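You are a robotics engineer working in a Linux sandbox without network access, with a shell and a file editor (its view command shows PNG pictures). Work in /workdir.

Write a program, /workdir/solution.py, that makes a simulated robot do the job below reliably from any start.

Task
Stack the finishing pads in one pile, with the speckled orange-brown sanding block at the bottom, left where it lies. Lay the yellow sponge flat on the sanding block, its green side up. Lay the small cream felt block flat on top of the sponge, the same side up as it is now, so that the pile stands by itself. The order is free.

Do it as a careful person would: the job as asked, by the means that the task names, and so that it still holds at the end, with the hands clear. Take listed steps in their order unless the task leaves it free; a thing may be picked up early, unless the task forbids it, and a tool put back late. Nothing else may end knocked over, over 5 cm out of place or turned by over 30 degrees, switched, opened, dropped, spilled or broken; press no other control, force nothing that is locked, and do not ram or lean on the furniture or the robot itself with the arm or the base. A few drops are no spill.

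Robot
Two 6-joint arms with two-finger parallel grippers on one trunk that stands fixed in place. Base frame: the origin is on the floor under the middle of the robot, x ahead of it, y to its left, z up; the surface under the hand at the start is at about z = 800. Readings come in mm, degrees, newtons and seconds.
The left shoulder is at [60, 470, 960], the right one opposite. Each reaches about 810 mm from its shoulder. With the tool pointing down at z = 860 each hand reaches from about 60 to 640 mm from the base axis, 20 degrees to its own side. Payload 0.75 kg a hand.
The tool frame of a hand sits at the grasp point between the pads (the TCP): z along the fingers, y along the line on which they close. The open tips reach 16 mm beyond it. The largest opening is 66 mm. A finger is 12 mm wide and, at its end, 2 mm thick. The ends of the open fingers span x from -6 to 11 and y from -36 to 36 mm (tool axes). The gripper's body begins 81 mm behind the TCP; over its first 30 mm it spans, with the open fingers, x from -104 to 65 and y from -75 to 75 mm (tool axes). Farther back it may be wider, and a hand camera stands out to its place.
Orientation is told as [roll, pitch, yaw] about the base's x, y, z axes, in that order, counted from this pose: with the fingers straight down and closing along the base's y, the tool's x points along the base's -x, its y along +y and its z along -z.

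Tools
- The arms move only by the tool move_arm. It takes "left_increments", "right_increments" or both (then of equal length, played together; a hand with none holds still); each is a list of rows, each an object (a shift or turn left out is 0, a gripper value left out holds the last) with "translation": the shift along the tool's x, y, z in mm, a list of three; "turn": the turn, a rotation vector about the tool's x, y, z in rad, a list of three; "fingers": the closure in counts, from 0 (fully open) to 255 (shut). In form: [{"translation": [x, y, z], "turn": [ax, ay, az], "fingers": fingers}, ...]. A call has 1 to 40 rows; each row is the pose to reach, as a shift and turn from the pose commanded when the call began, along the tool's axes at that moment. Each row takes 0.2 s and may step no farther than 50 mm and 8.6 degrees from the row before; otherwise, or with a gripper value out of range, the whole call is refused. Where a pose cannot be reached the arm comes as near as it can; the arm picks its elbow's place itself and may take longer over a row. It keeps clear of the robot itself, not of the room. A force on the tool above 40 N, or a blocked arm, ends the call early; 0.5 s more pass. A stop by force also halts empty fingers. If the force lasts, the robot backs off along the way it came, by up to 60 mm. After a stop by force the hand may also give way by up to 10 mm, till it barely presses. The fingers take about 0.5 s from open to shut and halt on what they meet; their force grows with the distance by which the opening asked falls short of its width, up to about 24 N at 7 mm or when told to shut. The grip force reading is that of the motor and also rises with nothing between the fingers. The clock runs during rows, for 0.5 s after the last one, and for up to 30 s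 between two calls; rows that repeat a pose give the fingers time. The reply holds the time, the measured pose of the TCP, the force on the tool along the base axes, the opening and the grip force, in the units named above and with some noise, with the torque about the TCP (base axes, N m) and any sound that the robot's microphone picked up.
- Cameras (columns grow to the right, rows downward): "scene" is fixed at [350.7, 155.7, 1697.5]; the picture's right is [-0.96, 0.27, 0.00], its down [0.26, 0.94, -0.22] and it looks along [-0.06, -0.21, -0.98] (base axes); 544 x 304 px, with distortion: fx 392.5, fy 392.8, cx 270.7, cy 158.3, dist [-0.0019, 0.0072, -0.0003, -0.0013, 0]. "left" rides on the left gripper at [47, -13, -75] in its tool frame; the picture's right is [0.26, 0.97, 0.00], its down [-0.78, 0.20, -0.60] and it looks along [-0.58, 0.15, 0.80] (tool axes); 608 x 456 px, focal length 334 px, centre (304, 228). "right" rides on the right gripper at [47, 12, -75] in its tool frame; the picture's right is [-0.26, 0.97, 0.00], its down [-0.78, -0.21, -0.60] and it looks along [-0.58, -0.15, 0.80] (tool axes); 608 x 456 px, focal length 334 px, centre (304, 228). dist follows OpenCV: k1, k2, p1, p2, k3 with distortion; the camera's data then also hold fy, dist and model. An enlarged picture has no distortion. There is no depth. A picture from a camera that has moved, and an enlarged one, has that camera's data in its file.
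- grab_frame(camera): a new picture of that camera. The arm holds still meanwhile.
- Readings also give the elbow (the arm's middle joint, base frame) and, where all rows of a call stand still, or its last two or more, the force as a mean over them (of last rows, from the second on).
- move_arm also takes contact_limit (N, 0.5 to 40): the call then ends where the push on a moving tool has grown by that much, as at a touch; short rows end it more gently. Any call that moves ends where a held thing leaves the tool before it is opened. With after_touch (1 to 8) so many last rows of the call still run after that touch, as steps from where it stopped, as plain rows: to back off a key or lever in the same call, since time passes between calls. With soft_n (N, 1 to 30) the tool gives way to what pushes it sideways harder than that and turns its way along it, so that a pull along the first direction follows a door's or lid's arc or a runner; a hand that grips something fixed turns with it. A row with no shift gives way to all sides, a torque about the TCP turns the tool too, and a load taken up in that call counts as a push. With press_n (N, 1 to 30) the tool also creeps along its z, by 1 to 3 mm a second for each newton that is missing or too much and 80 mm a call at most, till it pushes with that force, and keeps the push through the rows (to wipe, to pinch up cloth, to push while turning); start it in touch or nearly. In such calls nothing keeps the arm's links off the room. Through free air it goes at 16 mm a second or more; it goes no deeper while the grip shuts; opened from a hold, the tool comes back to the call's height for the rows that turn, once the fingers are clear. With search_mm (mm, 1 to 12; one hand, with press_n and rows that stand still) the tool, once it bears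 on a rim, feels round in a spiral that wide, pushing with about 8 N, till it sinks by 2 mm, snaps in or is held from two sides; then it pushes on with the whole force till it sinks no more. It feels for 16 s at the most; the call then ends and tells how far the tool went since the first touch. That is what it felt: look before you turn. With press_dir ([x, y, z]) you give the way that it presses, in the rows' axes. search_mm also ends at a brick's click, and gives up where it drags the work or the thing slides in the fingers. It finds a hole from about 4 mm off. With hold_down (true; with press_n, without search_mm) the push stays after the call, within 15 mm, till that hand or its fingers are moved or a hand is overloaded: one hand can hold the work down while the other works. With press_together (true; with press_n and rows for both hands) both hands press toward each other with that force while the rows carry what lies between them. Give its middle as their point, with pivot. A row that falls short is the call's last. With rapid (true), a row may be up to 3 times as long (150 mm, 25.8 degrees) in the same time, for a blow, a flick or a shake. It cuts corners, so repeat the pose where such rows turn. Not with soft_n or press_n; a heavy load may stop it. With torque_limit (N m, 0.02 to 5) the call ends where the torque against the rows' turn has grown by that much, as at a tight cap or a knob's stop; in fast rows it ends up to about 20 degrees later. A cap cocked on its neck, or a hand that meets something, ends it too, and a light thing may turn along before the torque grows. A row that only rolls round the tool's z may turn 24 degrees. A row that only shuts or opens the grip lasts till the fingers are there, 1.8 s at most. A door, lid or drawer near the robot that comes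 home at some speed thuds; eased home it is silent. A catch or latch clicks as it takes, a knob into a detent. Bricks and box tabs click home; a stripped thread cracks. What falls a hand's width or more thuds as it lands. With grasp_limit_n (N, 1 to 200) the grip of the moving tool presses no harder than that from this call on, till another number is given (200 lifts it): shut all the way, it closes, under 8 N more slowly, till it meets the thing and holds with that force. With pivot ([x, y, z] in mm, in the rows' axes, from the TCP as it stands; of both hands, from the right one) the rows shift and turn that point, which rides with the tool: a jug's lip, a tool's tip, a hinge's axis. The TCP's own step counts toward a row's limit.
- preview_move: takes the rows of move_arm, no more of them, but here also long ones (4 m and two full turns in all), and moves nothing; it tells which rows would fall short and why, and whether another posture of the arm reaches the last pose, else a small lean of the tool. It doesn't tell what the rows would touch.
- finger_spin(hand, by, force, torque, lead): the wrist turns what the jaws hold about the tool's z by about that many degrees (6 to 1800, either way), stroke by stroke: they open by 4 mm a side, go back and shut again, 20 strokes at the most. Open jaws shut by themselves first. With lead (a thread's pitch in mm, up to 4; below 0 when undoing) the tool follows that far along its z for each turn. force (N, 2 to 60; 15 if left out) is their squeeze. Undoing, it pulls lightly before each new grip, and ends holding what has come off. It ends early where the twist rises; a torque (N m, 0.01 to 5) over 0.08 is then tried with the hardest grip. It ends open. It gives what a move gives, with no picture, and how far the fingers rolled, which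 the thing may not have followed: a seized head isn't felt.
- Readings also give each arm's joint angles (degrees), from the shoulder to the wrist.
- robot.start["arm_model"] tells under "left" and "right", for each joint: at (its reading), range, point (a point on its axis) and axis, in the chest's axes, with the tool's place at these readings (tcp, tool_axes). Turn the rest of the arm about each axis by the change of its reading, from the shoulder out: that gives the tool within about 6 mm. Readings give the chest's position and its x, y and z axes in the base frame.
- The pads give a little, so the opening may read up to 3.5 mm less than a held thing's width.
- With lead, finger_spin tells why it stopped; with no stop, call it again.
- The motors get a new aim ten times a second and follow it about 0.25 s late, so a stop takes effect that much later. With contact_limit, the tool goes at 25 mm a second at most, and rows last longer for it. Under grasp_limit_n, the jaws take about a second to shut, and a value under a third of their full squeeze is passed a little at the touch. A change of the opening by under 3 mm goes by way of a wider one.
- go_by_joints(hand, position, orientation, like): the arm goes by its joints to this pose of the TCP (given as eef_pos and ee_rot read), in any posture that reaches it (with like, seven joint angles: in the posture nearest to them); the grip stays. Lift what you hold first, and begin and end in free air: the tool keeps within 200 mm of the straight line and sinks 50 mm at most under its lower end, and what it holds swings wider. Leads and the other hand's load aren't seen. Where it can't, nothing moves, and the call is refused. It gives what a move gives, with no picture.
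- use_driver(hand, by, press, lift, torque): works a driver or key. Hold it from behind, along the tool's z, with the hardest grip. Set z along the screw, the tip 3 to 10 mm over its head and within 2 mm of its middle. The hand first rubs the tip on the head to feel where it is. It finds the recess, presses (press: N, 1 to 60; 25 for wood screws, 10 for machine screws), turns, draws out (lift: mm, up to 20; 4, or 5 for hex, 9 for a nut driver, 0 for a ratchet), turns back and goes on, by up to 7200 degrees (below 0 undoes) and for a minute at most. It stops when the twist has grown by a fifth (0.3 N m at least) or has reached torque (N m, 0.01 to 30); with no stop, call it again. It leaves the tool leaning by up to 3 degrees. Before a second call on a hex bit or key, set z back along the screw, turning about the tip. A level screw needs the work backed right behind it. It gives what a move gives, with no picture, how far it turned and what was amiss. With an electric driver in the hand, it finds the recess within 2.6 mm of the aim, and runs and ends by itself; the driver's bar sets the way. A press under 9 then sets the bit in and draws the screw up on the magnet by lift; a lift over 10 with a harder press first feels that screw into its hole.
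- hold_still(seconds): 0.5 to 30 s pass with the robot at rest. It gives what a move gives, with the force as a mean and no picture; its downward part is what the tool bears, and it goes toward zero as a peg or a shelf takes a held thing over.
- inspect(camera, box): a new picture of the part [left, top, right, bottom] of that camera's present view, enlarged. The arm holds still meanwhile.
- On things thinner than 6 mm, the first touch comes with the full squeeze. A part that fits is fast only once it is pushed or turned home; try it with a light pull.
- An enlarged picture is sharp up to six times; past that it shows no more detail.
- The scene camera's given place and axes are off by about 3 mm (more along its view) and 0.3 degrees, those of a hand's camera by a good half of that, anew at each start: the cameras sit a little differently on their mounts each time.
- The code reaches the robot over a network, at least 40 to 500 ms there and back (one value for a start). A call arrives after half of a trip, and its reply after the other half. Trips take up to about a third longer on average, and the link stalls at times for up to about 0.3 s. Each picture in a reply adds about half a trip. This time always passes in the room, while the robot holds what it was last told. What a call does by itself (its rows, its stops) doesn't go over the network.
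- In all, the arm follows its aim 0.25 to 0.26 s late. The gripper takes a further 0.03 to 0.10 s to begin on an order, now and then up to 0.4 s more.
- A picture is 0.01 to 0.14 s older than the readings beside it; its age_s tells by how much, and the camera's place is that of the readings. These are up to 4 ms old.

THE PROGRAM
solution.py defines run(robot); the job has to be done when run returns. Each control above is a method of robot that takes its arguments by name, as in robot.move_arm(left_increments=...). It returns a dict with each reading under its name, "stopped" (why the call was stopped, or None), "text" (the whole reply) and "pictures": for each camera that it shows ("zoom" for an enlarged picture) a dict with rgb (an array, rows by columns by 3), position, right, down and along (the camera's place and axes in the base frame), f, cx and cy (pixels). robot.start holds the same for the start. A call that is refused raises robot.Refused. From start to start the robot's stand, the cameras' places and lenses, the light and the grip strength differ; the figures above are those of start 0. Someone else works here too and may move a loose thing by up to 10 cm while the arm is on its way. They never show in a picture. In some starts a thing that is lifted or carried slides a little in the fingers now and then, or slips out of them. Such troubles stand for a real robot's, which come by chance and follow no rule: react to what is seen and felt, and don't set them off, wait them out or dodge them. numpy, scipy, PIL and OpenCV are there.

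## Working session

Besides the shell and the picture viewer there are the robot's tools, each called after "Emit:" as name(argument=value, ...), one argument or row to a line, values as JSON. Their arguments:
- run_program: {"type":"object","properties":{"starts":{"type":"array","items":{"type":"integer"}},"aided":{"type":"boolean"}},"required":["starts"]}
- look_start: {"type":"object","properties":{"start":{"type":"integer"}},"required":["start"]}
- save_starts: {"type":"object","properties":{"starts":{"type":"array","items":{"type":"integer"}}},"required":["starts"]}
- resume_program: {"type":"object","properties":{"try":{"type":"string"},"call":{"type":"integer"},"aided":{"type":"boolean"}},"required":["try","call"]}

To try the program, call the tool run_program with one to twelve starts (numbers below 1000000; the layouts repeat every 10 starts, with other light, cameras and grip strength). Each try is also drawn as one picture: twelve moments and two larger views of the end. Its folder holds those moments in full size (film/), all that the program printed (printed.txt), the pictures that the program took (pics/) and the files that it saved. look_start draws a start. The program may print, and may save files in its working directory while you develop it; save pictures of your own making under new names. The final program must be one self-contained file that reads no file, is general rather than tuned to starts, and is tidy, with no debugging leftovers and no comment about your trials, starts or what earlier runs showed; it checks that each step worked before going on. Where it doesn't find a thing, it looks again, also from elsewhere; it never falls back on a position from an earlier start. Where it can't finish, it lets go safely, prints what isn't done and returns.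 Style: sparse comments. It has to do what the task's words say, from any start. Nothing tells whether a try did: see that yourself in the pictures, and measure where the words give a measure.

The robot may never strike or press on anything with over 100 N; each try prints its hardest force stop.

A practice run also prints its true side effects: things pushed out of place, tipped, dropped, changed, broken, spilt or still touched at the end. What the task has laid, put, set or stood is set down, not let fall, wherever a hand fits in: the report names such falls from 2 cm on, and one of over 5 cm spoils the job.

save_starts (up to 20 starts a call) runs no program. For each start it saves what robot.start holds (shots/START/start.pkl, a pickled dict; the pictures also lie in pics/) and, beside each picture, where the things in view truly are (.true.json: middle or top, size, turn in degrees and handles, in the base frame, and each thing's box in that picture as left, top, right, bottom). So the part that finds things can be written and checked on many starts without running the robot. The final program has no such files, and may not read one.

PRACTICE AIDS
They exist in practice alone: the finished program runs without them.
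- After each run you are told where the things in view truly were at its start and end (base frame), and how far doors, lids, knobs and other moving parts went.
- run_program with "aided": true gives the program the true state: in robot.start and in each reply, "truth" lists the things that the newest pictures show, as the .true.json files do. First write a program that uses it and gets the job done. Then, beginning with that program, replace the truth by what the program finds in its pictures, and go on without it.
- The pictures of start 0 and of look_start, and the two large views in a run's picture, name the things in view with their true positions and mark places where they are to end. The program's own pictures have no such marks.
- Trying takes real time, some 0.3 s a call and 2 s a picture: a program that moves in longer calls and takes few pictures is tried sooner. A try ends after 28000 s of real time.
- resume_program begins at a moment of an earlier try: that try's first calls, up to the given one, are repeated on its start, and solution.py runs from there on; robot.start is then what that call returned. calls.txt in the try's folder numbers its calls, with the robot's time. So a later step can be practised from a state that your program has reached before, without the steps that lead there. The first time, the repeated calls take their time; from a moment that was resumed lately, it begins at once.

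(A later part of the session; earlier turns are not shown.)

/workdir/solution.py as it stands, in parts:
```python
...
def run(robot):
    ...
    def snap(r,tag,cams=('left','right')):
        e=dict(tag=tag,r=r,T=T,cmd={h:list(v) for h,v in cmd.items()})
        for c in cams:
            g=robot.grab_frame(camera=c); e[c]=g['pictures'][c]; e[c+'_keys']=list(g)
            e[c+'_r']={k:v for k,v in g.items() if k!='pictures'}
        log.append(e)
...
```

View /workdir/my/a.png

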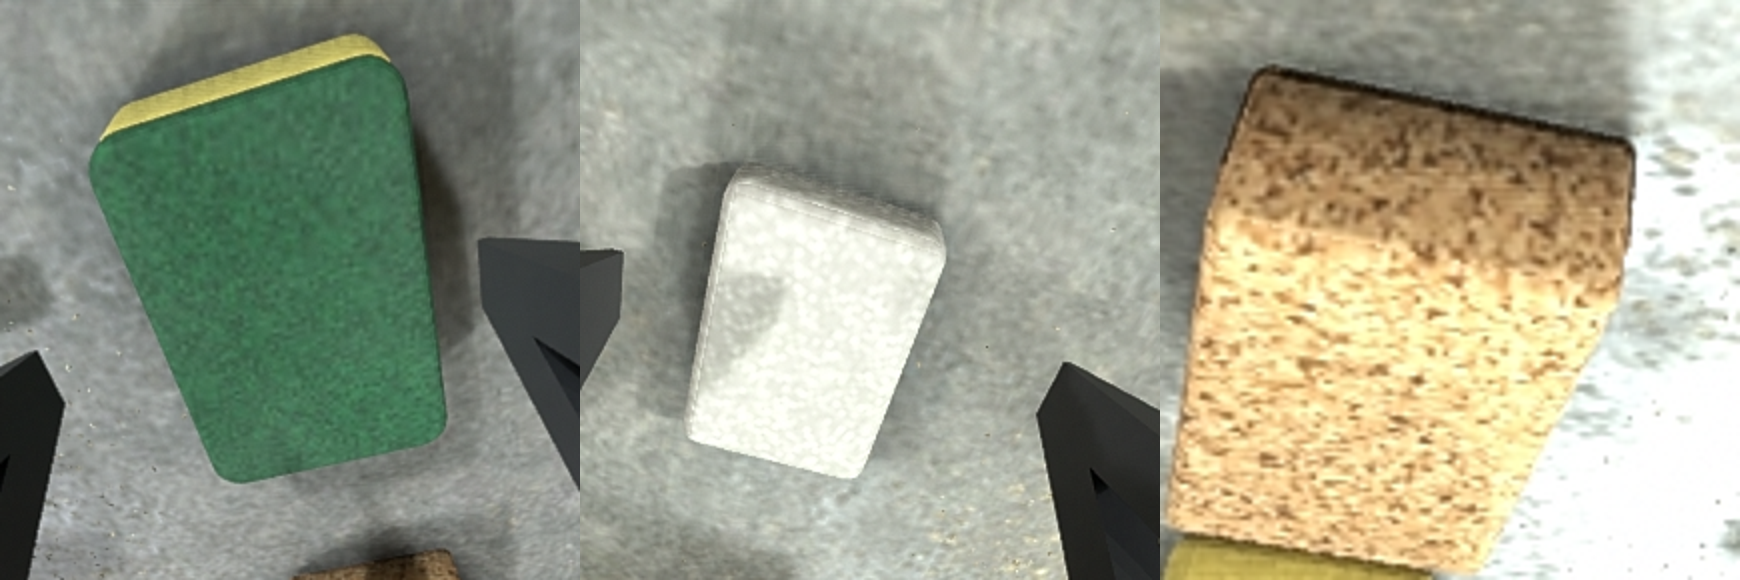

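```bash
cd /workdir; cat > my/fing.py <<'EOF'
import pickle,numpy as np,cv2
from PIL import Image
from scipy.spatial.transform import Rotation as Rot
tiles=[]
for h in ('left','right'):
  row=[]
  for i in range(6):
    L=pickle.load(open(f'runs/003_start{i}/log.pkl','rb'))
    e=L[2]; r=e['r']; p=e[h]
    R=Rot.from_euler('xyz',r[h+'_ee_rot'],degrees=True).as_matrix()@np.diag([-1.,1,-1])
    A=np.array([p['right'],p['down'],p['along']])@R; c=R.T@(p['position']-r[h+'_eef_pos'])
    def pr(X):
        q=A@(np.array(X)-c); return np.array([304+p['f']*q[0]/q[2],228+p['f']*q[1]/q[2]])
    col=[]
    for sy in (-1,1):
        u0=np.round(pr([0,33*sy,16])) if i==0 else None
        if i==0: globals()['c%d'%(sy+1)]=u0.astype(int)
        u0=globals()['c%d'%(sy+1)]
        im=cv2.resize(p['rgb'][u0[1]-30:u0[1]+30,u0[0]-30:u0[0]+30],None,fx=4,fy=4,interpolation=cv2.INTER_CUBIC)
        im=(255*(im/255.)**.6).astype(np.uint8)
        for X in ([-6,33*sy,16],[0,33*sy,16],[6,33*sy,16],[11,33*sy,16]):
            u=(pr(X)-u0+30+.0)*4
            cv2.circle(im,tuple(int(x) for x in u),2,(255,0,0),-1)
        col.append(im)
    print(h,i,np.round(c,1),r[h+'_width'],u0)
    row.append(np.vstack(col))
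  tiles.append(np.hstack(row))
Image.fromarray(np.vstack(tiles)).save('my/a.png')
EOF
python3 my/fing.py
```

```text
left 0 [ 46.3 -11.3 -75.3] 66.0 [400 199]
left 1 [ 48.2 -13.5 -74.9] 65.9 [400 199]
left 2 [ 48.2 -13.  -75.1] 65.4 [400 199]
left 3 [ 45.7 -12.8 -74.8] 65.9 [400 199]
left 4 [ 47.6 -12.2 -75.2] 65.8 [400 199]
left 5 [ 47.6 -13.1 -75. ] 65.9 [400 199]
right 0 [ 47.3  12.5 -74.8] 66.0 [414 153]
right 1 [ 46.7  12.7 -75.4] 65.7 [414 153]
right 2 [ 46.6  12.1 -75. ] 66.0 [414 153]
right 3 [ 47.3  13.  -74.7] 66.2 [414 153]
right 4 [ 47.3  12.5 -73.8] 66.1 [414 153]
right 5 [ 46.3  12.6 -75.2] 65.7 [414 153]
```

View /workdir/my/a.png

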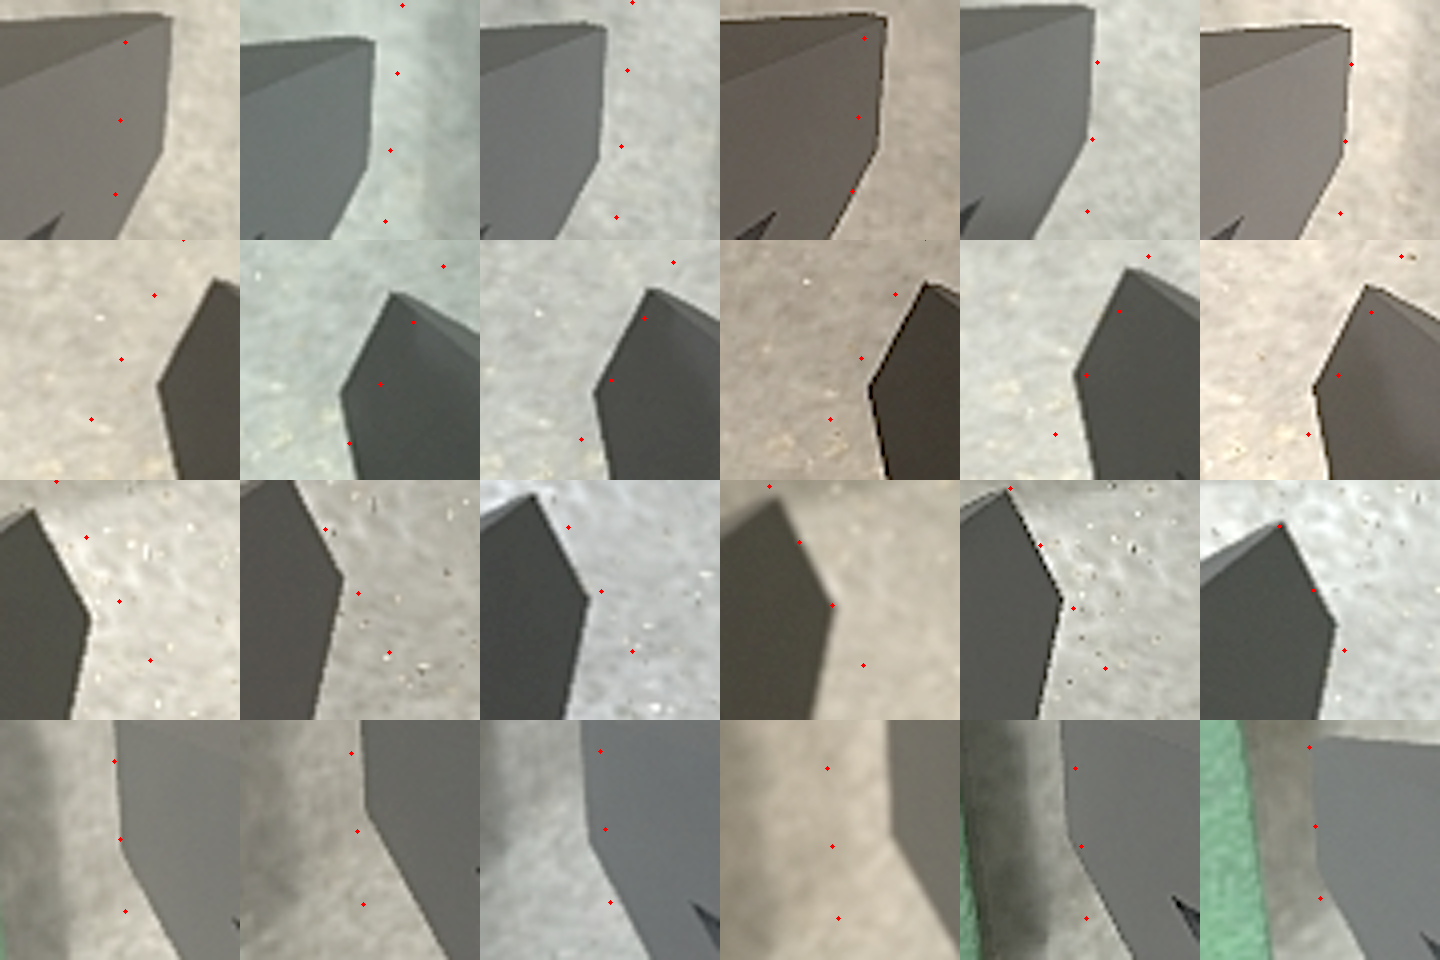

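```bash
cd /workdir; cat > my/vis.py <<'EOF'
import cv2, numpy as np
from scipy.spatial.transform import Rotation

def turn(v): return Rotation.from_rotvec(v).as_matrix()
def rotvec(R): return Rotation.from_matrix(R).as_rotvec()
def pose(R=np.eye(3), p=(0,0,0)):
    T=np.eye(4); T[:3,:3]=R; T[:3,3]=p; return T
def apply(T,P): return np.asarray(P,float)@T[:3,:3].T+T[:3,3]
def flat(x,y,z,yaw): return pose(turn([0,0,yaw]),(x,y,z))
inv=np.linalg.inv

def rounded(length,width,low,high,corner,edge):
    pts=[]
    for z0,s in ((high-edge,1),(low+edge,-1)):
        for b in np.radians([0,30,60,90]):
            r=corner-edge+edge*np.cos(b)
            for q,(sx,sy) in enumerate(((1,1),(-1,1),(-1,-1),(1,-1))):
                for a in np.radians(90*q+np.arange(0,91,30)):
                    pts.append((sx*(length/2-corner)+r*np.cos(a),sy*(width/2-corner)+r*np.sin(a),z0+s*edge*np.sin(b)))
    return np.array(pts)

class View:
    def __init__(s,pic):
        s.rgb=pic['rgb']; s.h,s.w=s.rgb.shape[:2]
        s.T=pose(np.array([pic['right'],pic['down'],pic['along']]).T,pic['position'])
        s.f=np.array([pic['f'],pic.get('fy',pic['f'])]); s.c=np.array([pic['cx'],pic['cy']])
        s.dist=pic.get('dist')
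        log=np.log(cv2.GaussianBlur(s.rgb.astype(np.float32),(0,0),.8)+8)
        lum=log.mean(2); rg=log[...,0]-log[...,1]; bg=log[...,2]-log[...,1]
        grey=(lum>np.log(70))&(lum<np.log(235))&(abs(rg)<.22)&(abs(bg)<.28)
        rg=rg-np.median(rg[grey]); bg=bg-np.median(bg[grey])
        s.lum,s.rg,s.bg=lum,rg,bg
        s.fields=dict(green=np.clip(-rg/.5,0,1),cork=np.clip((rg-bg)/.4,0,1),bright=lum/.35)
        s.free=np.ones((s.h,s.w),np.float32)
    def project(s,P):
        q=(P-s.T[:3,3])@s.T[:3,:3]
        xy=q[...,:2]/np.maximum(q[...,2:],5)
        if s.dist is not None:
            k1,k2,p1,p2,k3=s.dist; x,y=xy[...,0],xy[...,1]; r=np.minimum(x*x+y*y,2)
            g=1+r*(k1+r*(k2+r*k3))
            xy=np.stack([x*g+2*p1*x*y+p2*(r+2*x*x),y*g+p1*(r+2*y*y)+2*p2*x*y],-1)
        return xy*s.f+s.c-.5
def sample(img,uv):
    uv=uv.astype(np.float32)
    return cv2.remap(img,uv[...,0],uv[...,1],cv2.INTER_LINEAR,borderMode=cv2.BORDER_CONSTANT,borderValue=0)

def outline(view,T,shape,n=140):
    uv=view.project(apply(T,shape))
    idx=cv2.convexHull(uv.astype(np.float32),returnPoints=False).ravel()
    idx=np.r_[idx,idx[0]]
    seg=np.diff(uv[idx],axis=0); ln=np.hypot(*seg.T)+1e-9; cum=np.r_[0,np.cumsum(ln)]
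    at=(np.arange(n)+.5)*cum[-1]/n; k=np.searchsorted(cum,at)-1
    f=((at-cum[k])/ln[k])[:,None]
    P=shape[idx[k]]*(1-f)+shape[idx[k+1]]*f
    t=seg[k]/ln[k,None]
    return P,np.c_[t[:,1],-t[:,0]]

def edges(view,field,uv,nrm,reach):
    d=np.arange(-reach-2,reach+2.1,.5); tan=np.c_[-nrm[:,1],nrm[:,0]]
    line=uv[:,None]+d[None,:,None]*nrm[:,None]
    prof=np.mean([sample(field,line+k*tan[:,None]) for k in (-2,-1,0,1,2)],0)
    ok=sample(view.free,line)>.99
    g=(prof[:,:-6]-prof[:,6:]); ok=ok[:,:-6]&ok[:,6:]; d=d[3:-3]
    g=np.where(ok,g,0)
    k=np.argmax(g[:,1:-1]*np.exp(-.5*(d[1:-1]/reach)**2),1)+1; i=np.arange(len(uv))
    a,b,c=g[i,k-1],g[i,k],g[i,k+1]
    off=d[k]+.5*np.clip(.5*(a-c)/np.minimum(a-2*b+c,-1e-6),-1,1)
    return off,b*(ok[i,k-1]&ok[i,k+1]),ok[:,len(d)//2]

def fit(view,T0,shape,field,sigma,reaches=(14,10,7,4,3,3),dbg=False):
    x=np.zeros(6); sigma=np.array(sigma,float)
    def at(x): return pose(turn(x[3:])@T0[:3,:3],T0[:3,3]+x[:3])
    for reach in reaches:
        P,nrm=outline(view,at(x),shape)
        uv=view.project(apply(at(x),P))
        off,strength,seen=edges(view,view.fields[field],uv,nrm,reach)
        goal=uv+off[:,None]*nrm; w0=np.clip((strength-.08)/.25,0,1)
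        def res(x): return ((view.project(apply(at(x),P))-goal)*nrm).sum(1)
        for it in range(4):
            r=res(x); J=np.stack([(res(x+e)-r)/e.sum() for e in np.diag([.05]*3+[.001]*3)],1)
            w=w0/(1+(r/max(.8,reach/2/(it+1)))**2)/4
            H=J.T@(J*w[:,None])+np.diag(sigma**-2)
            x=x-np.linalg.solve(H,J.T@(w*r)+x/sigma**2)
    r=res(x); good=(abs(r)<1.5)&(w0>.3)
    out=at(x),good.sum()/max(seen.sum(),1),seen.mean(),np.sqrt(np.mean(r[good]**2)) if good.any() else 9
    return out+((goal,good,np.sqrt(np.diag(inv(H)))),) if dbg else out
EOF
cat > my/t1.py <<'EOF'
import sys; sys.path.insert(0,'my')
from vis import *; import pickle
from PIL import Image
np.set_printoptions(suppress=True,linewidth=200)
D=[pickle.load(open(f'runs/003_start{i}/log.pkl','rb')) for i in range(6)]
for name,hand,field,shapes in (('sponge','right','green',[(90,60,9,16,c,e) for c in (5,7,9) for e in (1,2,3)]+[(96,66,9,16,7,2),(90,60,12,16,7,1)]),('hard felt polishing block','left','bright',[(70,50,lo,11,c,e) for lo in (3,-11) for c,e in ((3,2),(3,3),(4,4),(5,3))])):
  for sh in shapes:
    S=rounded(*sh); o=[]
    for L in D:
        for e in L[2:5]:
            v=View(e[hand]); T0=flat(*e['T'][name]['centre'],np.pi/2)
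            T,q,s,rms=fit(v,T0,S,field,[10,10,10,.1,.1,.1],(30,24,18,14,10,7,4,3,3))
            o.append(np.r_[T[:3,3]-T0[:3,3],np.degrees(rotvec(T[:3,:3]@T0[:3,:3].T)),q,s,rms])
    o=np.array(o); print(sh,np.round(np.median(o,0),2))
    if sh in((90,60,9,16,7,2),(70,50,3,11,4,4)): print(np.round(o,1))
EOF
python3 my/t1.py
```

```text
(90, 60, 9, 16, 5, 1) [-0.55 -4.73 11.8  -1.55 -0.79 -0.67  0.94  1.    0.51]
(90, 60, 9, 16, 5, 2) [-0.61 -5.05 12.77 -1.37 -0.76 -0.66  0.93  1.    0.49]
(90, 60, 9, 16, 5, 3) [-0.67 -5.42 13.75 -1.26 -0.68 -0.65  0.91  1.    0.47]
(90, 60, 9, 16, 7, 1) [-0.59 -4.83 11.96 -1.64 -0.52 -0.64  1.    1.    0.41]
(90, 60, 9, 16, 7, 2) [-0.63 -5.08 12.81 -1.38 -0.54 -0.63  1.    1.    0.42]
[[ -0.1  -1.3  19.5  -0.8  -0.5  -1.4   1.    1.    0.3]
 [ -0.4  -1.1  16.   -0.3  -0.3  -1.5   1.    1.    0.4]
 [ -1.1  -1.1  13.3   0.1  -0.4  -1.5   1.    1.    0.5]
 [  0.1  -9.6  14.   -3.3  -0.7  -1.1   1.    1.    0.3]
 [ -0.4  -8.6  11.1  -2.8  -0.6  -1.    1.    1.    0.4]
 [ -0.7  -7.4   9.1  -2.4  -0.7  -0.9   1.    1.    0.6]
 [  4.1 -15.4   9.9  -6.5  -1.8  -0.3   1.    1.    0.3]
 [  2.7 -11.5   8.   -5.9  -1.6   0.1   1.    1.    0.4]
 [  2.   -8.3   6.7  -5.4  -1.8   0.4   1.    0.9   0.5]
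 [  0.8  -2.1  18.2  -1.9  -2.1  -1.1   1.    1.    0.3]
 [ -0.6  -1.7  15.5  -1.4  -2.   -1.1   1.    1.    0.4]
 [ -2.3  -1.   13.2  -0.9  -2.   -1.1   1.    1.    0.6]
 [ -2.6  -3.9  15.9  -1.3   0.    0.2   1.    1.    0.4]
 [ -1.8  -3.9  12.4  -0.9   0.3   0.1   1.    1.    0.5]
 [ -1.4  -3.9   9.8  -0.5   0.3   0.1   1.    1.    0.6]
 [ -9.2  -6.3  14.   -1.8   3.    0.8   1.    1.    0.3]
 [ -6.   -7.1  10.7  -1.4   3.    0.5   1.    1.    0.4]
 [ -4.1  -6.8   8.4  -1.    2.6   0.4   1.    0.9   0.6]]
(90, 60, 9, 16, 7, 3) [-0.67 -5.4  13.69 -1.19 -0.54 -0.63  0.99  1.    0.44]
(90, 60, 9, 16, 9, 1) [-0.58 -4.95 12.3  -1.72 -0.66 -0.7   0.94  1.    0.51]
(90, 60, 9, 16, 9, 2) [-0.64 -5.31 13.25 -1.51 -0.57 -0.67  0.96  1.    0.53]
(90, 60, 9, 16, 9, 3) [-0.68 -5.65 14.18 -1.39 -0.46 -0.65  0.99  1.    0.5 ]
(96, 66, 9, 16, 7, 2) [ 0.39  0.98 -0.17  1.36 -0.03 -0.54  1.    1.    0.33]
(90, 60, 12, 16, 7, 1) [-0.58 -5.12 11.96 -0.86 -0.59 -0.64  1.    1.    0.38]
(70, 50, 3, 11, 3, 2) [ 0.93 -6.2  -2.16  0.09 -1.26 -0.83  0.99  1.    0.35]
(70, 50, 3, 11, 3, 3) [ 0.88 -5.75 -1.18 -0.43 -1.22 -0.85  0.99  1.    0.37]
(70, 50, 3, 11, 4, 4) [ 0.83 -5.27 -0.16 -0.77 -1.15 -0.87  1.    1.    0.33]
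[[ 9.  -5.2 -0.6  0.9 -3.9 -0.8  1.   1.   0.4]
 [ 6.3 -6.4 -0.4  0.8 -3.8 -1.   1.   1.   0.4]
 [ 4.5 -6.8 -0.   0.7 -4.  -1.2  1.   1.   0.4]
 [-7.4 -6.9  0.4 -2.8  2.2  3.4  1.   1.   0.3]
 [-5.5 -4.5  0.4 -2.9  2.5  3.6  1.   1.   0.3]
 [-4.8 -2.  -0.3 -2.8  2.3  3.8  1.   1.   0.3]
 [ 1.8 -5.3  0.1  0.2 -2.8 -1.5  1.   1.   0.3]
 [ 0.4 -5.3  0.5  0.1 -2.6 -1.6  1.   1.   0.3]
 [-0.9 -5.4  0.8 -0.1 -2.9 -1.8  1.   1.   0.4]
 [ 2.5 -9.3  2.7 -2.9  0.4  6.4  1.   1.   0.3]
 [ 1.3 -6.3  2.  -2.8  0.4  6.8  1.   1.   0.3]
 [ 0.3 -4.2  1.4 -2.7  0.4  6.9  1.   1.   0.3]
 [ 6.3  9.6 -7.4  5.5 -3.5 -3.1  1.   1.   0.3]
 [ 4.2  5.5 -6.2  5.3 -3.4 -3.7  1.   1.   0.3]
 [ 3.   2.5 -4.7  5.1 -3.8 -4.   1.   1.   0.4]
 [-4.7 -5.3 -0.8 -1.6  0.3 -0.9  1.   1.   0.3]
 [-3.6 -3.3 -1.  -1.6  0.5 -0.8  1.   1.   0.3]
 [-2.9 -2.1 -1.  -1.4  0.6 -0.7  1.   1.   0.3]]
(70, 50, 3, 11, 5, 3) [ 0.87 -5.54 -0.99 -0.33 -1.27 -0.83  1.    1.    0.32]
(70, 50, -11, 11, 3, 2) [  1.31 -10.02  -3.32   8.19  -1.87  -0.38   0.9    1.     0.63]
(70, 50, -11, 11, 3, 3) [ 1.24 -9.48 -2.25  7.39 -1.78 -0.41  0.93  1.    0.61]
(70, 50, -11, 11, 4, 4) [ 1.17 -8.84 -1.06  6.74 -1.77 -0.4   0.95  1.    0.59]
(70, 50, -11, 11, 5, 3) [ 1.19 -9.33 -2.03  7.52 -1.65 -0.35  0.91  1.    0.62]
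```

```bash
cd /workdir; cat > my/t2.py <<'EOF'
import sys; sys.path.insert(0,'my')
from vis import *; import pickle
np.set_printoptions(suppress=True,linewidth=200,precision=2)
def tool(r,h): return pose(Rotation.from_euler('xyz',r[h+'_ee_rot'],degrees=True).as_matrix()@np.diag([-1.,1,-1]),r[h+'_eef_pos'])
L=pickle.load(open('runs/002_start0/log.pkl','rb'))
s=pickle.load(open('shots/0/start.pkl','rb'))
print((inv(tool(s,'right'))@View(s['pictures']['right']).T)[:3,3])
print(L[-2].keys(), L[-3].keys(), L[-3]['right_eef_pos'])
print((inv(tool(L[-3],'right'))@View(L[-2]['pictures']['right']).T)[:3,3])
# finger edges
def linefit(v,a,b):
    a,b=np.array(a,float),np.array(b,float)
    t=(b-a)/np.linalg.norm(b-a); n=np.array([t[1],-t[0]])
    uv=a+np.linspace(.15,.85,16)[:,None]*(b-a); N=np.tile(n,(16,1))
    best=None
    for sg in (1,-1):
        off,st,_=edges(v,-v.lum,uv,sg*N,9)
        if best is None or np.median(st)>best[0]: best=(np.median(st),uv+off[:,None]*sg*N)
    vx,vy,x,y=cv2.fitLine(best[1].astype(np.float32),cv2.DIST_L1,0,.01,.01).ravel()
    return np.cross([x,y,1],[x+vx,y+vy,1])
def back(v,M,uv,axis,val):
    d=M[:3,:3]@np.r_[(uv+.5-v.c)/v.f,1]; return M[:3,3]+d*(val-M[axis,3])/d[axis]
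for h in ('right','left'):
  o=[];px=[]
  for i in range(20):
    s=pickle.load(open(f'shots/{i}/start.pkl','rb')); v=View(s['pictures'][h]); M=inv(tool(s,h))@v.T
    if h=='right': F=[[(100,214),(186,170),(200,197),(180,300)],[(520,110),(414,110),(415,147),(480,250)]]
    else: F=[[(500,228),(409,182),(396,208),(415,310)],[(90,137),(193,128),(191,160),(130,255)]]
    row=[];pp=[]
    for f in F:
        ls=[linefit(v,f[k],f[k+1]) for k in range(3)]
        for k in range(2):
            c=np.cross(ls[k],ls[k+1]); c=c[:2]/c[2]; row+=list(back(v,M,c,2,16)[:2]); pp+=list(c)
        c=np.cross(ls[2],[0,1,-f[3][1]]); pp+=list(c[:2]/c[2]); row+=list(back(v,M,c[:2]/c[2],1,np.sign(row[-1])*33.8)[[0,2]])
    o.append(row+list(M[:3,3])); px.append(pp)
  o=np.array(o); print(h); print(np.median(o,0)); print(1.48*np.median(abs(o-np.median(o,0)),0)); print(np.median(px,0)); print(1.48*np.median(abs(px-np.median(px,0)),0))
  print('gap',np.sort(abs(o[:,3]-o[:,9])));print('mid',np.sort((o[:,3]+o[:,9])/2))
EOF
python3 my/t2.py
```

```text
[ 47.1   12.02 -75.38]
dict_keys(['stopped', 'text', 'taken', 'truth', 'pictures']) dict_keys(['stopped', 'text', 't', 'left_eef_pos', 'left_ee_rot', 'left_ft_force', 'left_moment', 'left_width', 'left_grip_force', 'left_joint angles', 'left_elbow', 'right_eef_pos', 'right_ee_rot', 'right_ft_force', 'right_moment', 'right_width', 'right_grip_force', 'right_joint angles', 'right_elbow', "left joints allow a turn about the tool's z of", "right joints allow a turn about the tool's z of", 'chest position', 'chest axes', 'truth', 'pictures']) [437.4, -177.6, 867.2]
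[ 47.65  12.68 -74.91]
right
[  9.89 -33.64  -0.68 -33.71  -8.62 -18.16  10.37  33.52   0.98  33.12   1.03 -29.74  47.17  12.75 -75.48]
[0.68 1.25 1.89 1.01 2.07 1.43 1.94 1.15 8.01 0.81 2.48 3.01 0.25 0.31 0.19]
[188.18 173.92 202.84 201.59 183.86 300.   411.99 114.69 412.79 145.66 483.05 250.  ]
[ 3.74  3.58  4.65  6.27  5.65  0.    4.66  6.93  4.6  24.11  8.54  0.  ]
gap [63.26 65.2  65.58 65.63 65.94 66.   66.26 66.41 66.47 66.83 67.03 67.07 67.22 67.45 67.51 67.74 68.83 69.31 70.52 96.49]
mid [-12.39  -1.83  -1.4   -1.15  -0.98  -0.59  -0.51  -0.48  -0.47  -0.44  -0.28  -0.26   0.42   0.42   0.54   0.68   1.05   1.05   1.24   2.17]
left
[  8.61  33.    -1.8   33.52 -10.64 -19.81   8.86 -32.72  -1.6  -32.69  -6.15 -22.73  47.32 -11.98 -75.4 ]
[0.94 1.59 0.92 1.6  2.28 1.32 0.87 1.57 1.5  1.36 2.78 3.82 1.26 0.82 0.11]
[414.06 177.82 400.32 205.12 419.42 310.   196.63 121.09 194.69 155.27 137.16 255.  ]
[5.91 2.71 4.84 3.19 6.31 0.   6.37 2.69 5.05 2.79 7.53 0.  ]
gap [62.64 64.65 65.06 65.14 65.16 65.47 65.5  65.5  65.96 66.   66.57 66.74 66.78 66.97 67.03 67.21 67.5  67.57 68.18 68.29]
mid [-2.17 -1.16 -0.76 -0.54 -0.37 -0.07 -0.02  0.01  0.18  0.2   0.54  0.64  0.77  0.81  1.03  1.5   1.88  2.09  2.3   3.32]
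```

```bash
cd /workdir; cat > my/t3.py <<'EOF'
import sys; sys.path.insert(0,'my')
from vis import *; import pickle
from scipy.optimize import least_squares
np.set_printoptions(suppress=True,linewidth=200,precision=2)
def tool(r,h): return pose(Rotation.from_euler('xyz',r[h+'_ee_rot'],degrees=True).as_matrix()@np.diag([-1.,1,-1]),r[h+'_eef_pos'])
data=[]
for h in ('right','left'):
  for i in range(20):
    s=pickle.load(open(f'shots/{i}/start.pkl','rb')); v=View(s['pictures'][h]); v.T=inv(tool(s,h))@v.T
    data.append([h,v,v.T.copy(),np.zeros(3)])
def lines(g,sg):
    c1=np.array([g[0],33+g[8],g[1]]); c2=np.array([g[2],33,g[3]]); b=np.array([g[4],33+g[9],-20]); o=np.array([g[5],g[6],-20]); c1i=np.array([g[0],33,g[1]])
    S=np.array([1,sg,1])
    return [(o*S,c1*S),(c1i*S,c2*S),(c2*S,b*S)]
g=np.array([9.4,16,-1.5,16,-9.6,17,48,0,1,0.])
def pts(g,sg):
    f=np.linspace(.15,.85,10)[:,None]
    return np.vstack([a+f*(b-a) for a,b in lines(g,sg)]),np.vstack([np.tile(b-a,(10,1)) for a,b in lines(g,sg)])
for reach in (30,20,14,10,6,4,4):
    obs=[]
    for d in data:
        h,v,T,t=d; v.T=T.copy(); v.T[:3,3]+=t; ob=[]
        for sg in (1,-1):
            P,D=pts(g,sg); uv=v.project(P); tn=v.project(P+.01*D)-uv; tn/=np.linalg.norm(tn,axis=1)[:,None]
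            n=np.c_[tn[:,1],-tn[:,0]]*(-sg)
            off,st,_=edges(v,-v.lum,uv,n,reach); ob.append((uv+off[:,None]*n,n,st>.3))
        obs.append(ob)
    def res(x):
        r=[x[10:]/1.2*2,x[7:10]-[0,1,0]]
        PP={sg:pts(x[:10],sg)[0] for sg in (1,-1)}
        for k,(d,ob) in enumerate(zip(data,obs)):
            v=d[1]; v.T=d[2]
            for sg,(goal,n,w) in zip((1,-1),ob): r.append(((v.project(PP[sg]-x[10+3*k:13+3*k])-goal)*n).sum(1)*w)
        return np.concatenate(r)
    o=least_squares(res,np.r_[g,np.concatenate([d[3] for d in data])],loss='soft_l1',max_nfev=12)
    g=o.x[:10]
    for k,d in enumerate(data): d[3]=o.x[10+3*k:13+3*k]
    print(reach,g,np.median(abs(o.fun)),np.mean([x[2].mean() for ob in obs for x in ob]))
t=o.x[10:].reshape(-1,3); print(t.mean(0),t.std(0)); print(np.array([d[2][:3,3]+d[3] for d in data]).reshape(2,20,3).std(1))
print(np.median(abs(o.fun[123:].reshape(2,20,2,3,10)),axis=(1,4)))
EOF
python3 my/t3.py
```

```text
30 [  8.49  15.36  -0.99  15.56 -13.76  15.87  50.19  -0.     2.69   3.44] 0.2888471016866442 0.9745833333333334
20 [  8.38  15.44  -1.04  15.64 -14.61  15.75  50.38  -0.     2.74   3.85] 0.21541316715703512 0.9820833333333333
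14 [  8.4   15.4   -1.15  15.56 -14.04  15.74  50.38  -0.     2.7    3.54] 0.17459268022730445 0.97
10 [  8.4   15.38  -1.16  15.52 -13.93  15.71  50.48  -0.     2.74   3.48] 0.16806017760783143 0.9629166666666669
6 [  8.4   15.37  -1.16  15.51 -13.89  15.7   50.5    0.     2.73   3.47] 0.159742649130941 0.9595833333333333
4 [  8.4   15.37  -1.16  15.51 -13.84  15.69  50.53  -0.     2.73   3.45] 0.15885548264324 0.9570833333333335
4 [  8.4   15.37  -1.16  15.51 -13.85  15.69  50.53   0.     2.72   3.45] 0.16029033523890365 0.9566666666666667
[ 0.05 -0.27 -0.02] [1.72 1.1  1.95]
[[1.99 0.98 1.93]
 [1.17 1.2  1.8 ]]
[[[0.22 0.14 0.12]
  [0.22 0.08 0.08]]

 [[0.24 0.19 0.11]
  [0.26 0.16 0.12]]]
```

```bash
cd /workdir; cat > my/arm.py <<'EOF'
DOWN=np.diag([-1.,1,-1])
def read_pose(r,h): return pose(Rotation.from_euler('xyz',r[h+'_ee_rot'],degrees=True).as_matrix()@DOWN,r[h+'_eef_pos'])
def finger_lines(width):
    out=[]
    for s in (1,-1):
        k=np.array([1,s,1]); d=np.array([0,width/2,0])
        for a,b in (((15.7,17.5,-20),(8.4,2.7,15.4)),((8.4,0,15.4),(-1.2,0,15.5)),((-1.2,0,15.5),(-13.8,3.5,-20))):
            out.append(((a+d)*k,(b+d)*k,s))
    return out
def calibrate(view,mount,width):
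    keep=view.T; f=np.linspace(.15,.85,10)[:,None]; L=finger_lines(width)
    P=np.vstack([a+f*(b-a) for a,b,_ in L]); D=np.vstack([np.tile(s*(b-a),(10,1)) for a,b,s in L])
    view.T=mount; x=np.zeros(3)
    for reach in (24,16,10,6,4,3):
        uv=view.project(P-x); t=view.project(P-x+.01*D)-uv; n=np.c_[-t[:,1],t[:,0]]/np.hypot(*t.T)[:,None]
        off,st,_=edges(view,-view.lum,uv,n,reach)
        J=np.stack([((view.project(P-x-e)-uv)*n).sum(1)/.1 for e in .1*np.eye(3)],1); dx=np.zeros(3)
        for it in range(5):
            r=J@dx-off; w=(st>.25)/(1+(r/max(.7,reach/(it+1)**2))**2)
            dx=np.linalg.solve(J.T@(J*w[:,None])+np.eye(3),J.T@(w*off)-x)
        x+=dx
    view.T=keep
    return x,np.mean((abs(r)<1)&(st>.25))
class Arm:
    def __init__(s,robot,h):
        s.robot,s.h=robot,h; st=robot.start
        s.now=read_pose(st,h); s.cmd=s.now.copy(); s.last=st
        s.mount=inv(s.now)@View(st['pictures'][h]).T; s.fix=np.zeros(3)
        s.m=st['arm_model'][h]; s.chest=pose(np.array(st['chest axes']).T,st['chest position']); s.log=[]
    def fk(s,q):
        T=np.eye(4); m=s.m
        for a,p,d in zip(m['axis'],m['point'],np.radians(np.array(q)-m['at'])):
            R=turn(np.array(a)*d); T=T@pose(R,p-R@p)
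        return s.chest@T@pose(Rotation.from_matrix(np.array(m['tool_axes']).T).as_matrix(),m['tcp'])
    def ik(s,T,q):
        q=np.array(q,float)
        def err(q):
            A=s.fk(q); return np.r_[A[:3,3]-T[:3,3],200*rotvec(A[:3,:3]@T[:3,:3].T)]
        for _ in range(5):
            e=err(q); J=np.stack([(err(q+d)-e)/.01 for d in .01*np.eye(7)],1)
            q-=np.linalg.solve(J.T@J+1e-3*np.eye(7),J.T@e)
        return q
    def go(s,*goals,step=25,fingers=None,rest=0,**kw):
        rows=[]; A=s.cmd
        for B in goals:
            w=rotvec(B[:3,:3]@A[:3,:3].T); d=B[:3,3]-A[:3,3]
            n=int(max(np.linalg.norm(d)/step,np.degrees(np.linalg.norm(w))/min(8,step*.8),0))+1
            rows+=[pose(turn(w*k/n)@A[:3,:3],A[:3,3]+d*k/n) for k in range(1,n+1)]; A=B
        rows+=[A]*rest
        for i in range(0,len(rows),40):
            part=[inv(s.cmd)@T for T in rows[i:i+40]]
            inc=[dict(translation=T[:3,3].tolist(),turn=rotvec(T[:3,:3]).tolist(),**({} if fingers is None else dict(fingers=fingers))) for T in part]
            r=s.robot.move_arm(**{s.h+'_increments':inc},**kw)
            s.cmd=rows[i:i+40][-1].copy(); s.now=read_pose(r,s.h); s.last=r
            s.log.append((s.cmd,s.now,r[s.h+'_joint angles'],r[s.h+'_ft_force'],r['t']))
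            if r['stopped']: print('STOP',r['stopped']); s.cmd=s.now.copy(); break
        return r
    def look(s):
        g=s.robot.grab_frame(camera=s.h); v=View(g['pictures'][s.h]); s.truth=g.get('truth'); v.pic=g['pictures'][s.h]
        s.now=v.T@inv(s.mount); v.tool=s.now
        v.T[:3,3]+=s.now[:3,:3]@s.fix
        return v
EOF
cat > my/exp1.py <<'EOF'
import pickle
def run(robot):
    np.set_printoptions(suppress=True,linewidth=200,precision=2)
    T={t['name']:t for t in robot.start['truth']} if isinstance(robot.start['truth'],list) else {t['name']:t for t in robot.start['truth']['things']}
    a=Arm(robot,'right'); c=np.array(T['sponge']['centre'])
    O=flat(*c,np.pi/2)
    G=pose(turn([0,np.radians(-15),0])@DOWN,(0,0,90))
    H=O@G; print(H)
    a.go(H); q=a.last['right_joint angles']
    def rep(tag):
        qc=a.ik(a.cmd,q); qn=a.ik(a.now,q); n0=a.now.copy()
        v=a.look()
        To,g,sn,rms=fit(v,O,rounded(96,66,10,16,7,2),'green',[10,10,10,.1,.1,.1],(30,24,18,14,10,7,4,3,3))
        print(tag,'err',n0[:3,3]-a.cmd[:3,3],'creep',a.now[:3,3]-n0[:3,3],'dq',np.delete(qn-qc,2),'obj',To[:3,3]-c,np.degrees(rotvec(To[:3,:3]@O[:3,:3].T)),'F',a.last['right_ft_force'])
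        return v
    v=rep('hover'); print(calibrate(v,a.mount,66))
    for d in ([0,0,-20],[0,0,-10],[0,0,10],[0,0,20],[10,0,0],[2,0,0],[-2,0,0],[-2,0,0],[-2,0,0],[-2,0,0],[-2,0,0],[-10,0,0],[0,15,0],[0,-15,0],[0,10,-20],[0,0,0]):
        a.go(pose(p=d)@a.cmd,step=10); v=rep(d)
    print(calibrate(v,a.mount,66))
    r=robot.hold_still(seconds=2); a.now=read_pose(r,'right'); rep('held')
EOF
cat my/vis.py my/arm.py my/exp1.py > solution.py
```

```text
(no output)
```

Emit:
run_program(
  starts=[2],
  aided=true,
)

```text
start 2: the program ran to its end; ended at 24 s after 36 calls; force stops 0; side effects: none; picture: runs/004_start2/film.png
truly, at the start (base frame, mm): sponge middle [435.0, -230.0, 816.0]; sanding block middle [435.0, -50.0, 815.0], turned -90.0 degrees; hard felt polishing block middle [435.0, 130.0, 811.0], turned -90.0 degrees; battery pack middle [525.0, -456.0, 826.0], turned -90.0 degrees; pine scrap middle [590.0, -330.0, 809.0], turned -20.0 degrees; cordless driver middle [618.0, -460.0, 826.0], turned -90.0 degrees; driver trigger middle [624.0, -472.0, 826.0], slid to -0.0 (shut 0.0, open 8.0); right long clamp screw handle middle [656.0, -127.0, 852.0], turned to -0.0 degrees (shut -3024.0, open 1080.0); right long clamp clutch tab middle [700.0, -177.0, 853.0], turned to -0.0 degrees (shut 0.0, open 9.0); right long clamp sliding jaw middle [715.0, -192.0, 853.0], slid to 871.4 (shut 68.0, open 1000.0); left long clamp screw handle middle [651.0, 182.0, 852.0], turned to 0.0 degrees (shut -3888.0, open 216.0); near cross clamp sliding jaw middle [779.0, -228.0, 837.0], slid to 458.2 (shut 68.0, open 1000.0); left long clamp clutch tab middle [689.0, 217.0, 853.0], turned to -0.0 degrees (shut 0.0, open 9.0); near cross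 clamp clutch tab middle [795.0, -243.0, 837.0], turned to -0.0 degrees (shut 0.0, open 9.0); right long clamp swivel pad middle [762.0, -135.0, 852.0], slid to -0.0 (shut -21.0, open 8.0); left long clamp sliding jaw middle [704.0, 234.0, 853.0], slid to 876.5 (shut 68.0, open 1000.0)
truly, at the end (base frame, mm): sponge middle [435.0, -230.0, 816.0]; sanding block middle [435.0, -50.0, 815.0], turned -90.0 degrees; hard felt polishing block middle [435.0, 130.0, 811.0], turned -90.0 degrees; pine scrap middle [590.0, -330.0, 809.0], turned -20.0 degrees; right long clamp screw handle middle [656.0, -127.0, 852.0], turned to -0.0 degrees (shut -3024.0, open 1080.0); right long clamp clutch tab middle [700.0, -177.0, 853.0], turned to -0.0 degrees (shut 0.0, open 9.0); right long clamp sliding jaw middle [715.0, -192.0, 853.0], slid to 871.4 (shut 68.0, open 1000.0); right long clamp swivel pad middle [762.0, -135.0, 852.0], slid to -0.0 (shut -21.0, open 8.0); left long clamp screw handle middle [651.0, 182.0, 852.0], turned to 0.0 degrees (shut -3888.0, open 216.0); near cross clamp sliding jaw middle [779.0, -228.0, 837.0], slid to 458.2 (shut 68.0, open 1000.0); near cross clamp clutch tab middle [795.0, -243.0, 837.0], turned to -0.0 degrees (shut 0.0, open 9.0); near cross clamp middle [799.0, -275.0, 837.0], turned -90.0 degrees; left long clamp clutch tab middle [689.0, 217.0, 853.0], turned to -0.0 degrees (shut 0.0, open 9.0); corner block middle [834.0, -122.0, 838.0], turned 0.0 degrees; left long clamp sliding jaw middle [704.0, 234.0, 853.0], slid to 876.5 (shut 68.0, open 1000.0); near cross clamp swivel pad middle [836.0, -186.0, 837.0], slid to 0.0 (shut -15.0, open 14.0)
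truly, parts that move: driver trigger slides from 0 (shut) to 8 (open) mm: -0 at the start, -0 to -0 on the way, -0 at the end; right long clamp screw handle turns from -3024 (shut) to 1080 (open) degrees: -0 at the start, -0 to -0 on the way, -0 at the end; right long clamp clutch tab turns from 0 (shut) to 9 (open) degrees: -0 at the start, -0 to -0 on the way, -0 at the end; right long clamp sliding jaw slides from 68 (shut) to 1000 (open) mm: 871.4 at the start, 871.4 to 871.4 on the way, 871.4 at the end; left long clamp screw handle turns from -3888 (shut) to 216 (open) degrees: 0 at the start, 0 to 0 on the way, 0 at the end; near cross clamp sliding jaw slides from 68 (shut) to 1000 (open) mm: 458.2 at the start, 458.2 to 458.2 on the way, 458.2 at the end; left long clamp clutch tab turns from 0 (shut) to 9 (open) degrees: -0 at the start, -0 to -0 on the way, -0 at the end; near cross clamp clutch tab turns from 0 (shut) to 9 (open) degrees: -0 at the start, -0 to -0 on the way, -0 at the end
 [-4.07 -0.47  0.46] F [1.0, 0.1, 6.4]
[0, 0, 10] err [-0.3 -1.9 -3.7] creep [ 0.09  0.05 -0.08] dq [-0.16  0.38  0.14 -0.1  -0.04 -0.03] obj [-0.2  -4.05 -5.99] [-4.18 -0.45  0.42] F [-6.6, -3.4, -3.8]
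[0, 0, 20] err [ -2.5  -3.  -13.5] creep [0.37 0.14 0.28] dq [-0.12  1.37  0.58 -0.16 -0.33 -0.08] obj [ 0.2  -4.94 -6.13] [-4.38 -0.65  0.31] F [0.6, 1.3, -9.9]
[10, 0, 0] err [-1.7  0.3 -0.9] creep [0.57 0.17 0.34] dq [ 0.2  -0.2   0.49 -0.12 -0.39  0.19] obj [ 0.18 -5.77 -6.35] [-4.65 -0.63  0.25] F [-10.7, -3.7, -3.5]
[2, 0, 0] err [-1.5  1.1  2. ] creep [0.55 0.31 0.16] dq [ 0.3  -0.5   0.37 -0.19 -0.3   0.32] obj [ 0.4  -5.81 -6.18] [-4.48 -0.63  0.22] F [-11.9, -5.2, -1.9]
[-2, 0, 0] err [0.6 1.1 2.1] creep [0.56 0.3  0.05] dq [ 0.17 -0.19 -0.14 -0.21 -0.08  0.25] obj [ 0.41 -5.79 -6.3 ] [-4.41 -0.59  0.24] F [-1.3, 0.2, 0.4]
[-2, 0, 0] err [1.4 0.2 0.6] creep [0.25 0.48 0.16] dq [ 0.    0.15 -0.38 -0.18  0.16  0.15] obj [ 0.36 -5.61 -6.13] [-4.52 -0.62  0.27] F [7.1, 3.6, 3.1]
[-2, 0, 0] err [ 1.6 -0.5 -1.5] creep [ 0.41  0.21 -0.18] dq [-0.05  0.42 -0.4  -0.29  0.16  0.19] obj [ 0.35 -5.63 -6.45] [-4.61 -0.61  0.25] F [9.6, 3.6, 2.2]
[-2, 0, 0] err [ 1.7 -1.1 -3.8] creep [0.24 0.56 0.01] dq [-0.15  0.75 -0.45 -0.23  0.23  0.  ] obj [ 0.37 -5.41 -6.29] [-4.67 -0.65  0.22] F [12.9, 4.1, 1.1]
[-2, 0, 0] err [ 0.8 -0.3 -5.9] creep [ 0.45  0.32 -0.3 ] dq [-0.    0.97 -0.36 -0.23  0.12  0.08] obj [ 0.3  -5.32 -6.33] [-4.6  -0.64  0.28] F [13.3, 4.5, -0.4]
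[-10, 0, 0] err [  0.2  -0.6 -10. ] creep [ 0.22  0.2  -0.33] dq [ 0.04  1.47 -0.27 -0.32  0.01  0.13] obj [ 0.48 -5.21 -6.19] [-4.33 -0.66  0.29] F [15.9, 6.8, -2.0]
[0, 15, 0] err [-1.3 -2.6 -4.7] creep [ 0.47  0.81 -0.06] dq [-0.13  0.32  0.4  -0.21 -0.04 -0.08] obj [ 1.07 -5.4  -5.53] [-4.15 -0.72  0.23] F [-5.3, -4.8, -3.7]
[0, -15, 0] err [-0.1  0.9 -9.4] creep [ 0.36 -0.13 -0.24] dq [ 0.3   1.45 -0.4  -0.51  0.02  0.52] obj [ 0.73 -5.27 -6.06] [-4.31 -0.76  0.28] F [14.2, 7.7, -2.2]
[0, 10, -20] err [ 2.1 -1.   7.7] creep [0.05 0.35 0.09] dq [-0.06 -0.91 -0.23 -0.58  0.26  0.15] obj [ 0.46 -4.69 -5.31] [-4.1  -0.71  0.33] F [2.8, 0.5, 5.8]
[0, 0, 0] err [ 1.9 -1.   7.3] creep [0.01 0.33 0.16] dq [-0.04 -0.9  -0.15 -0.56  0.18  0.13] obj [ 0.41 -4.65 -5.3 ] [-4.17 -0.74  0.3 ] F [1.4, -0.9, 5.8]
(array([-1.1 ,  0.57,  0.08]), np.float64(0.95))
held err [ 1.4 -0.9  6.7] creep [ 0.22  0.   -0.09] dq [-0.02 -0.87 -0.08 -0.51  0.17  0.1 ] obj [ 0.57 -4.83 -5.41] [-4.14 -0.71  0.32] F [1.4, -0.9, 5.8]
```

```bash
cd /workdir; python3 - <<'EOF'
s=open('my/arm.py').read()
s=s[:s.index('class Arm:')]+'''
JOINTS=[0,1,3,4,5,6]
class Arm:
    def __init__(s,robot,h):
        s.robot,s.h=robot,h; st=robot.start
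        s.now=read_pose(st,h); s.cmd=s.now.copy(); s.last=st
        s.mount=inv(s.now)@View(st['pictures'][h]).T; s.fix=np.zeros(3)
        m=st['arm_model'][h]; chest=pose(np.array(st['chest axes']).T,st['chest position']); s.log=[]
        s.axes=np.array(m['axis'])[JOINTS]@chest[:3,:3].T; s.axes/=np.linalg.norm(s.axes,axis=1)[:,None]
        s.points=apply(chest,np.array(m['point'])[JOINTS]); s.q0=np.radians(m['at'])[JOINTS]
        s.range=np.radians(m['range'])[JOINTS]
        s.home=chest@pose(Rotation.from_matrix(np.array(m['tool_axes']).T).as_matrix(),m['tcp'])
        s.q=s.ik(s.now,s.q0)[0]
        s.lag=np.radians([[-.25,.2],[-1.4,.9],[-.5,.4],[-.4,.4],[-.3,.3],[-.3,.3]]); s.way=np.zeros(6,int)
    def fk(s,q):
        T=np.eye(4); A=[];P=[]
        for a,p,d in zip(s.axes,s.points,q-s.q0):
            A.append(T[:3,:3]@a); P.append(apply(T,p)); R=turn(a*d); T=T@pose(R,p-R@p)
        T=T@s.home
        return T,np.r_[np.cross(A,T[:3,3]-P).T,200*np.array(A).T]
    def ik(s,T,q):
        for _ in range(30):
            A,J=s.fk(q); e=np.r_[T[:3,3]-A[:3,3],200*rotvec(T[:3,:3]@A[:3,:3].T)]
            if np.linalg.norm(e)<.01: return q,True
            d=np.linalg.solve(J.T@J+30*np.eye(6),J.T@e); q=np.clip(q+d/max(1,abs(d).max()/.4),*s.range.T)
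        return q,False
    def go(s,*goals,step=25,fingers=None,rest=0,learn=True,**kw):
        path=[]; A=s.now
        for B in goals:
            w=rotvec(B[:3,:3]@A[:3,:3].T); d=B[:3,3]-A[:3,3]
            n=int(max(np.linalg.norm(d)/step,np.degrees(np.linalg.norm(w))/min(5,step*.6),0))+1
            path+=[pose(turn(w*k/n)@A[:3,:3],A[:3,3]+d*k/n) for k in range(1,n+1)]; A=B
        q=s.ik(s.now,s.q)[0]; mark=q.copy(); rows=[]; q_start=q
        for T in path:
            q=s.ik(T,q)[0]; moved=abs(q-mark)>np.radians(.03)
            s.way[moved]=(q>mark)[moved]; mark[moved]=q[moved]
            aim=q+s.lag[np.arange(6),s.way]; rows.append(s.fk(aim)[0])
        rows+=rows[-1:]*rest
        for i in range(0,len(rows),40):
            part=[inv(s.cmd)@T for T in rows[i:i+40]]
            inc=[dict(translation=T[:3,3].tolist(),turn=rotvec(T[:3,:3]).tolist(),**({} if fingers is None else dict(fingers=fingers))) for T in part]
            r=s.robot.move_arm(**{s.h+'_increments':inc},**kw)
            s.cmd=rows[i:i+40][-1].copy(); s.now=read_pose(r,s.h); s.last=r
            if r['stopped']: print('STOP',r['stopped']); s.cmd=s.now.copy(); break
        s.q=s.ik(s.now,q)[0]; s.miss=inv(goals[-1])@s.now; s.dq=np.degrees(s.q-q)
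        if learn and not r['stopped']:
            k=np.arange(6),s.way; s.lag[k]+=.8*(q-s.q)
        return r
    def look(s):
        g=s.robot.grab_frame(camera=s.h); v=View(g['pictures'][s.h]); s.truth=g.get('truth'); v.pic=g['pictures'][s.h]
        s.now=v.T@inv(s.mount); v.tool=s.now
        v.T[:3,3]+=s.now[:3,:3]@s.fix
        return v
'''
open('my/arm.py','w').write(s)
s=open('my/vis.py').read()
s=s.replace("def turn(v): return Rotation.from_rotvec(v).as_matrix()","def turn(v): return cv2.Rodrigues(np.array(v,float))[0]")
open('my/vis.py','w').write(s)
EOF
cat > my/exp1.py <<'EOF'
import pickle
def things(t): return {x['name']:x for x in (t if isinstance(t,list) else t['things'])}
def run(robot):
    np.set_printoptions(suppress=True,linewidth=200,precision=1)
    T=things(robot.start['truth']); pics=[]
    a=Arm(robot,'right'); c=np.array(T['sponge']['centre'])
    O=flat(*c,np.pi/2); S=rounded(96,66,10,16,7,2)
    def G(x,y,z,lean=15): return pose(turn([0,np.radians(-lean),0])@DOWN,(x,y,z))
    def rep(tag):
        nonlocal O
        v=a.look(); pics.append(v.pic)
        O,g,sn,rms=fit(v,O,S,'green',[10,10,10,.1,.1,.1],(30,24,18,14,10,7,4,3,3))
        rel=inv(O)@a.now; e=rotvec(rel[:3,:3]@G(0,0,0)[:3,:3].T); t=things(a.truth).get('sponge',{})
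        print(tag,'miss',a.miss[:3,3],'tool in obj',rel[:3,3],np.degrees(e),round(g,2),'F',a.last['right_ft_force'],a.last['right_width'],a.last['right_grip_force'],t.get('centre'),t.get('top_z'))
        return v
    a.go(O@G(-20,0,90)); v=rep('hover'); a.fix,ok=calibrate(v,a.mount,66); print(a.fix,ok)
    a.go(O@G(-10,0,60),step=10); rep('60')
    for off in (0,1.5,-1.5,3):
        a.go(O@G(-3,off,42),step=10); rep('42')
        a.go(O@G(-2,off,39),step=10); rep('39')
        O0=O
        a.go(O0@G(0,off,28),step=4,learn=False); rep('28')
        a.go(O0@G(0,off,10),step=4,learn=False); rep('10')
        if off==0:
            for f in (10,20,30,45,60,0):
                a.go(O0@G(0,off,10),fingers=f,rest=2,learn=False); rep(f'f{f}'); print(things(a.truth)['sponge']['corners'])
        a.go(O0@G(0,off,60),step=8); rep('up')
    print(np.degrees(a.lag).round(2).tolist())
    pickle.dump(pics,open('log.pkl','wb'))
EOF
cat my/vis.py my/arm.py my/exp1.py > solution.py
```

```text
(no output)
```

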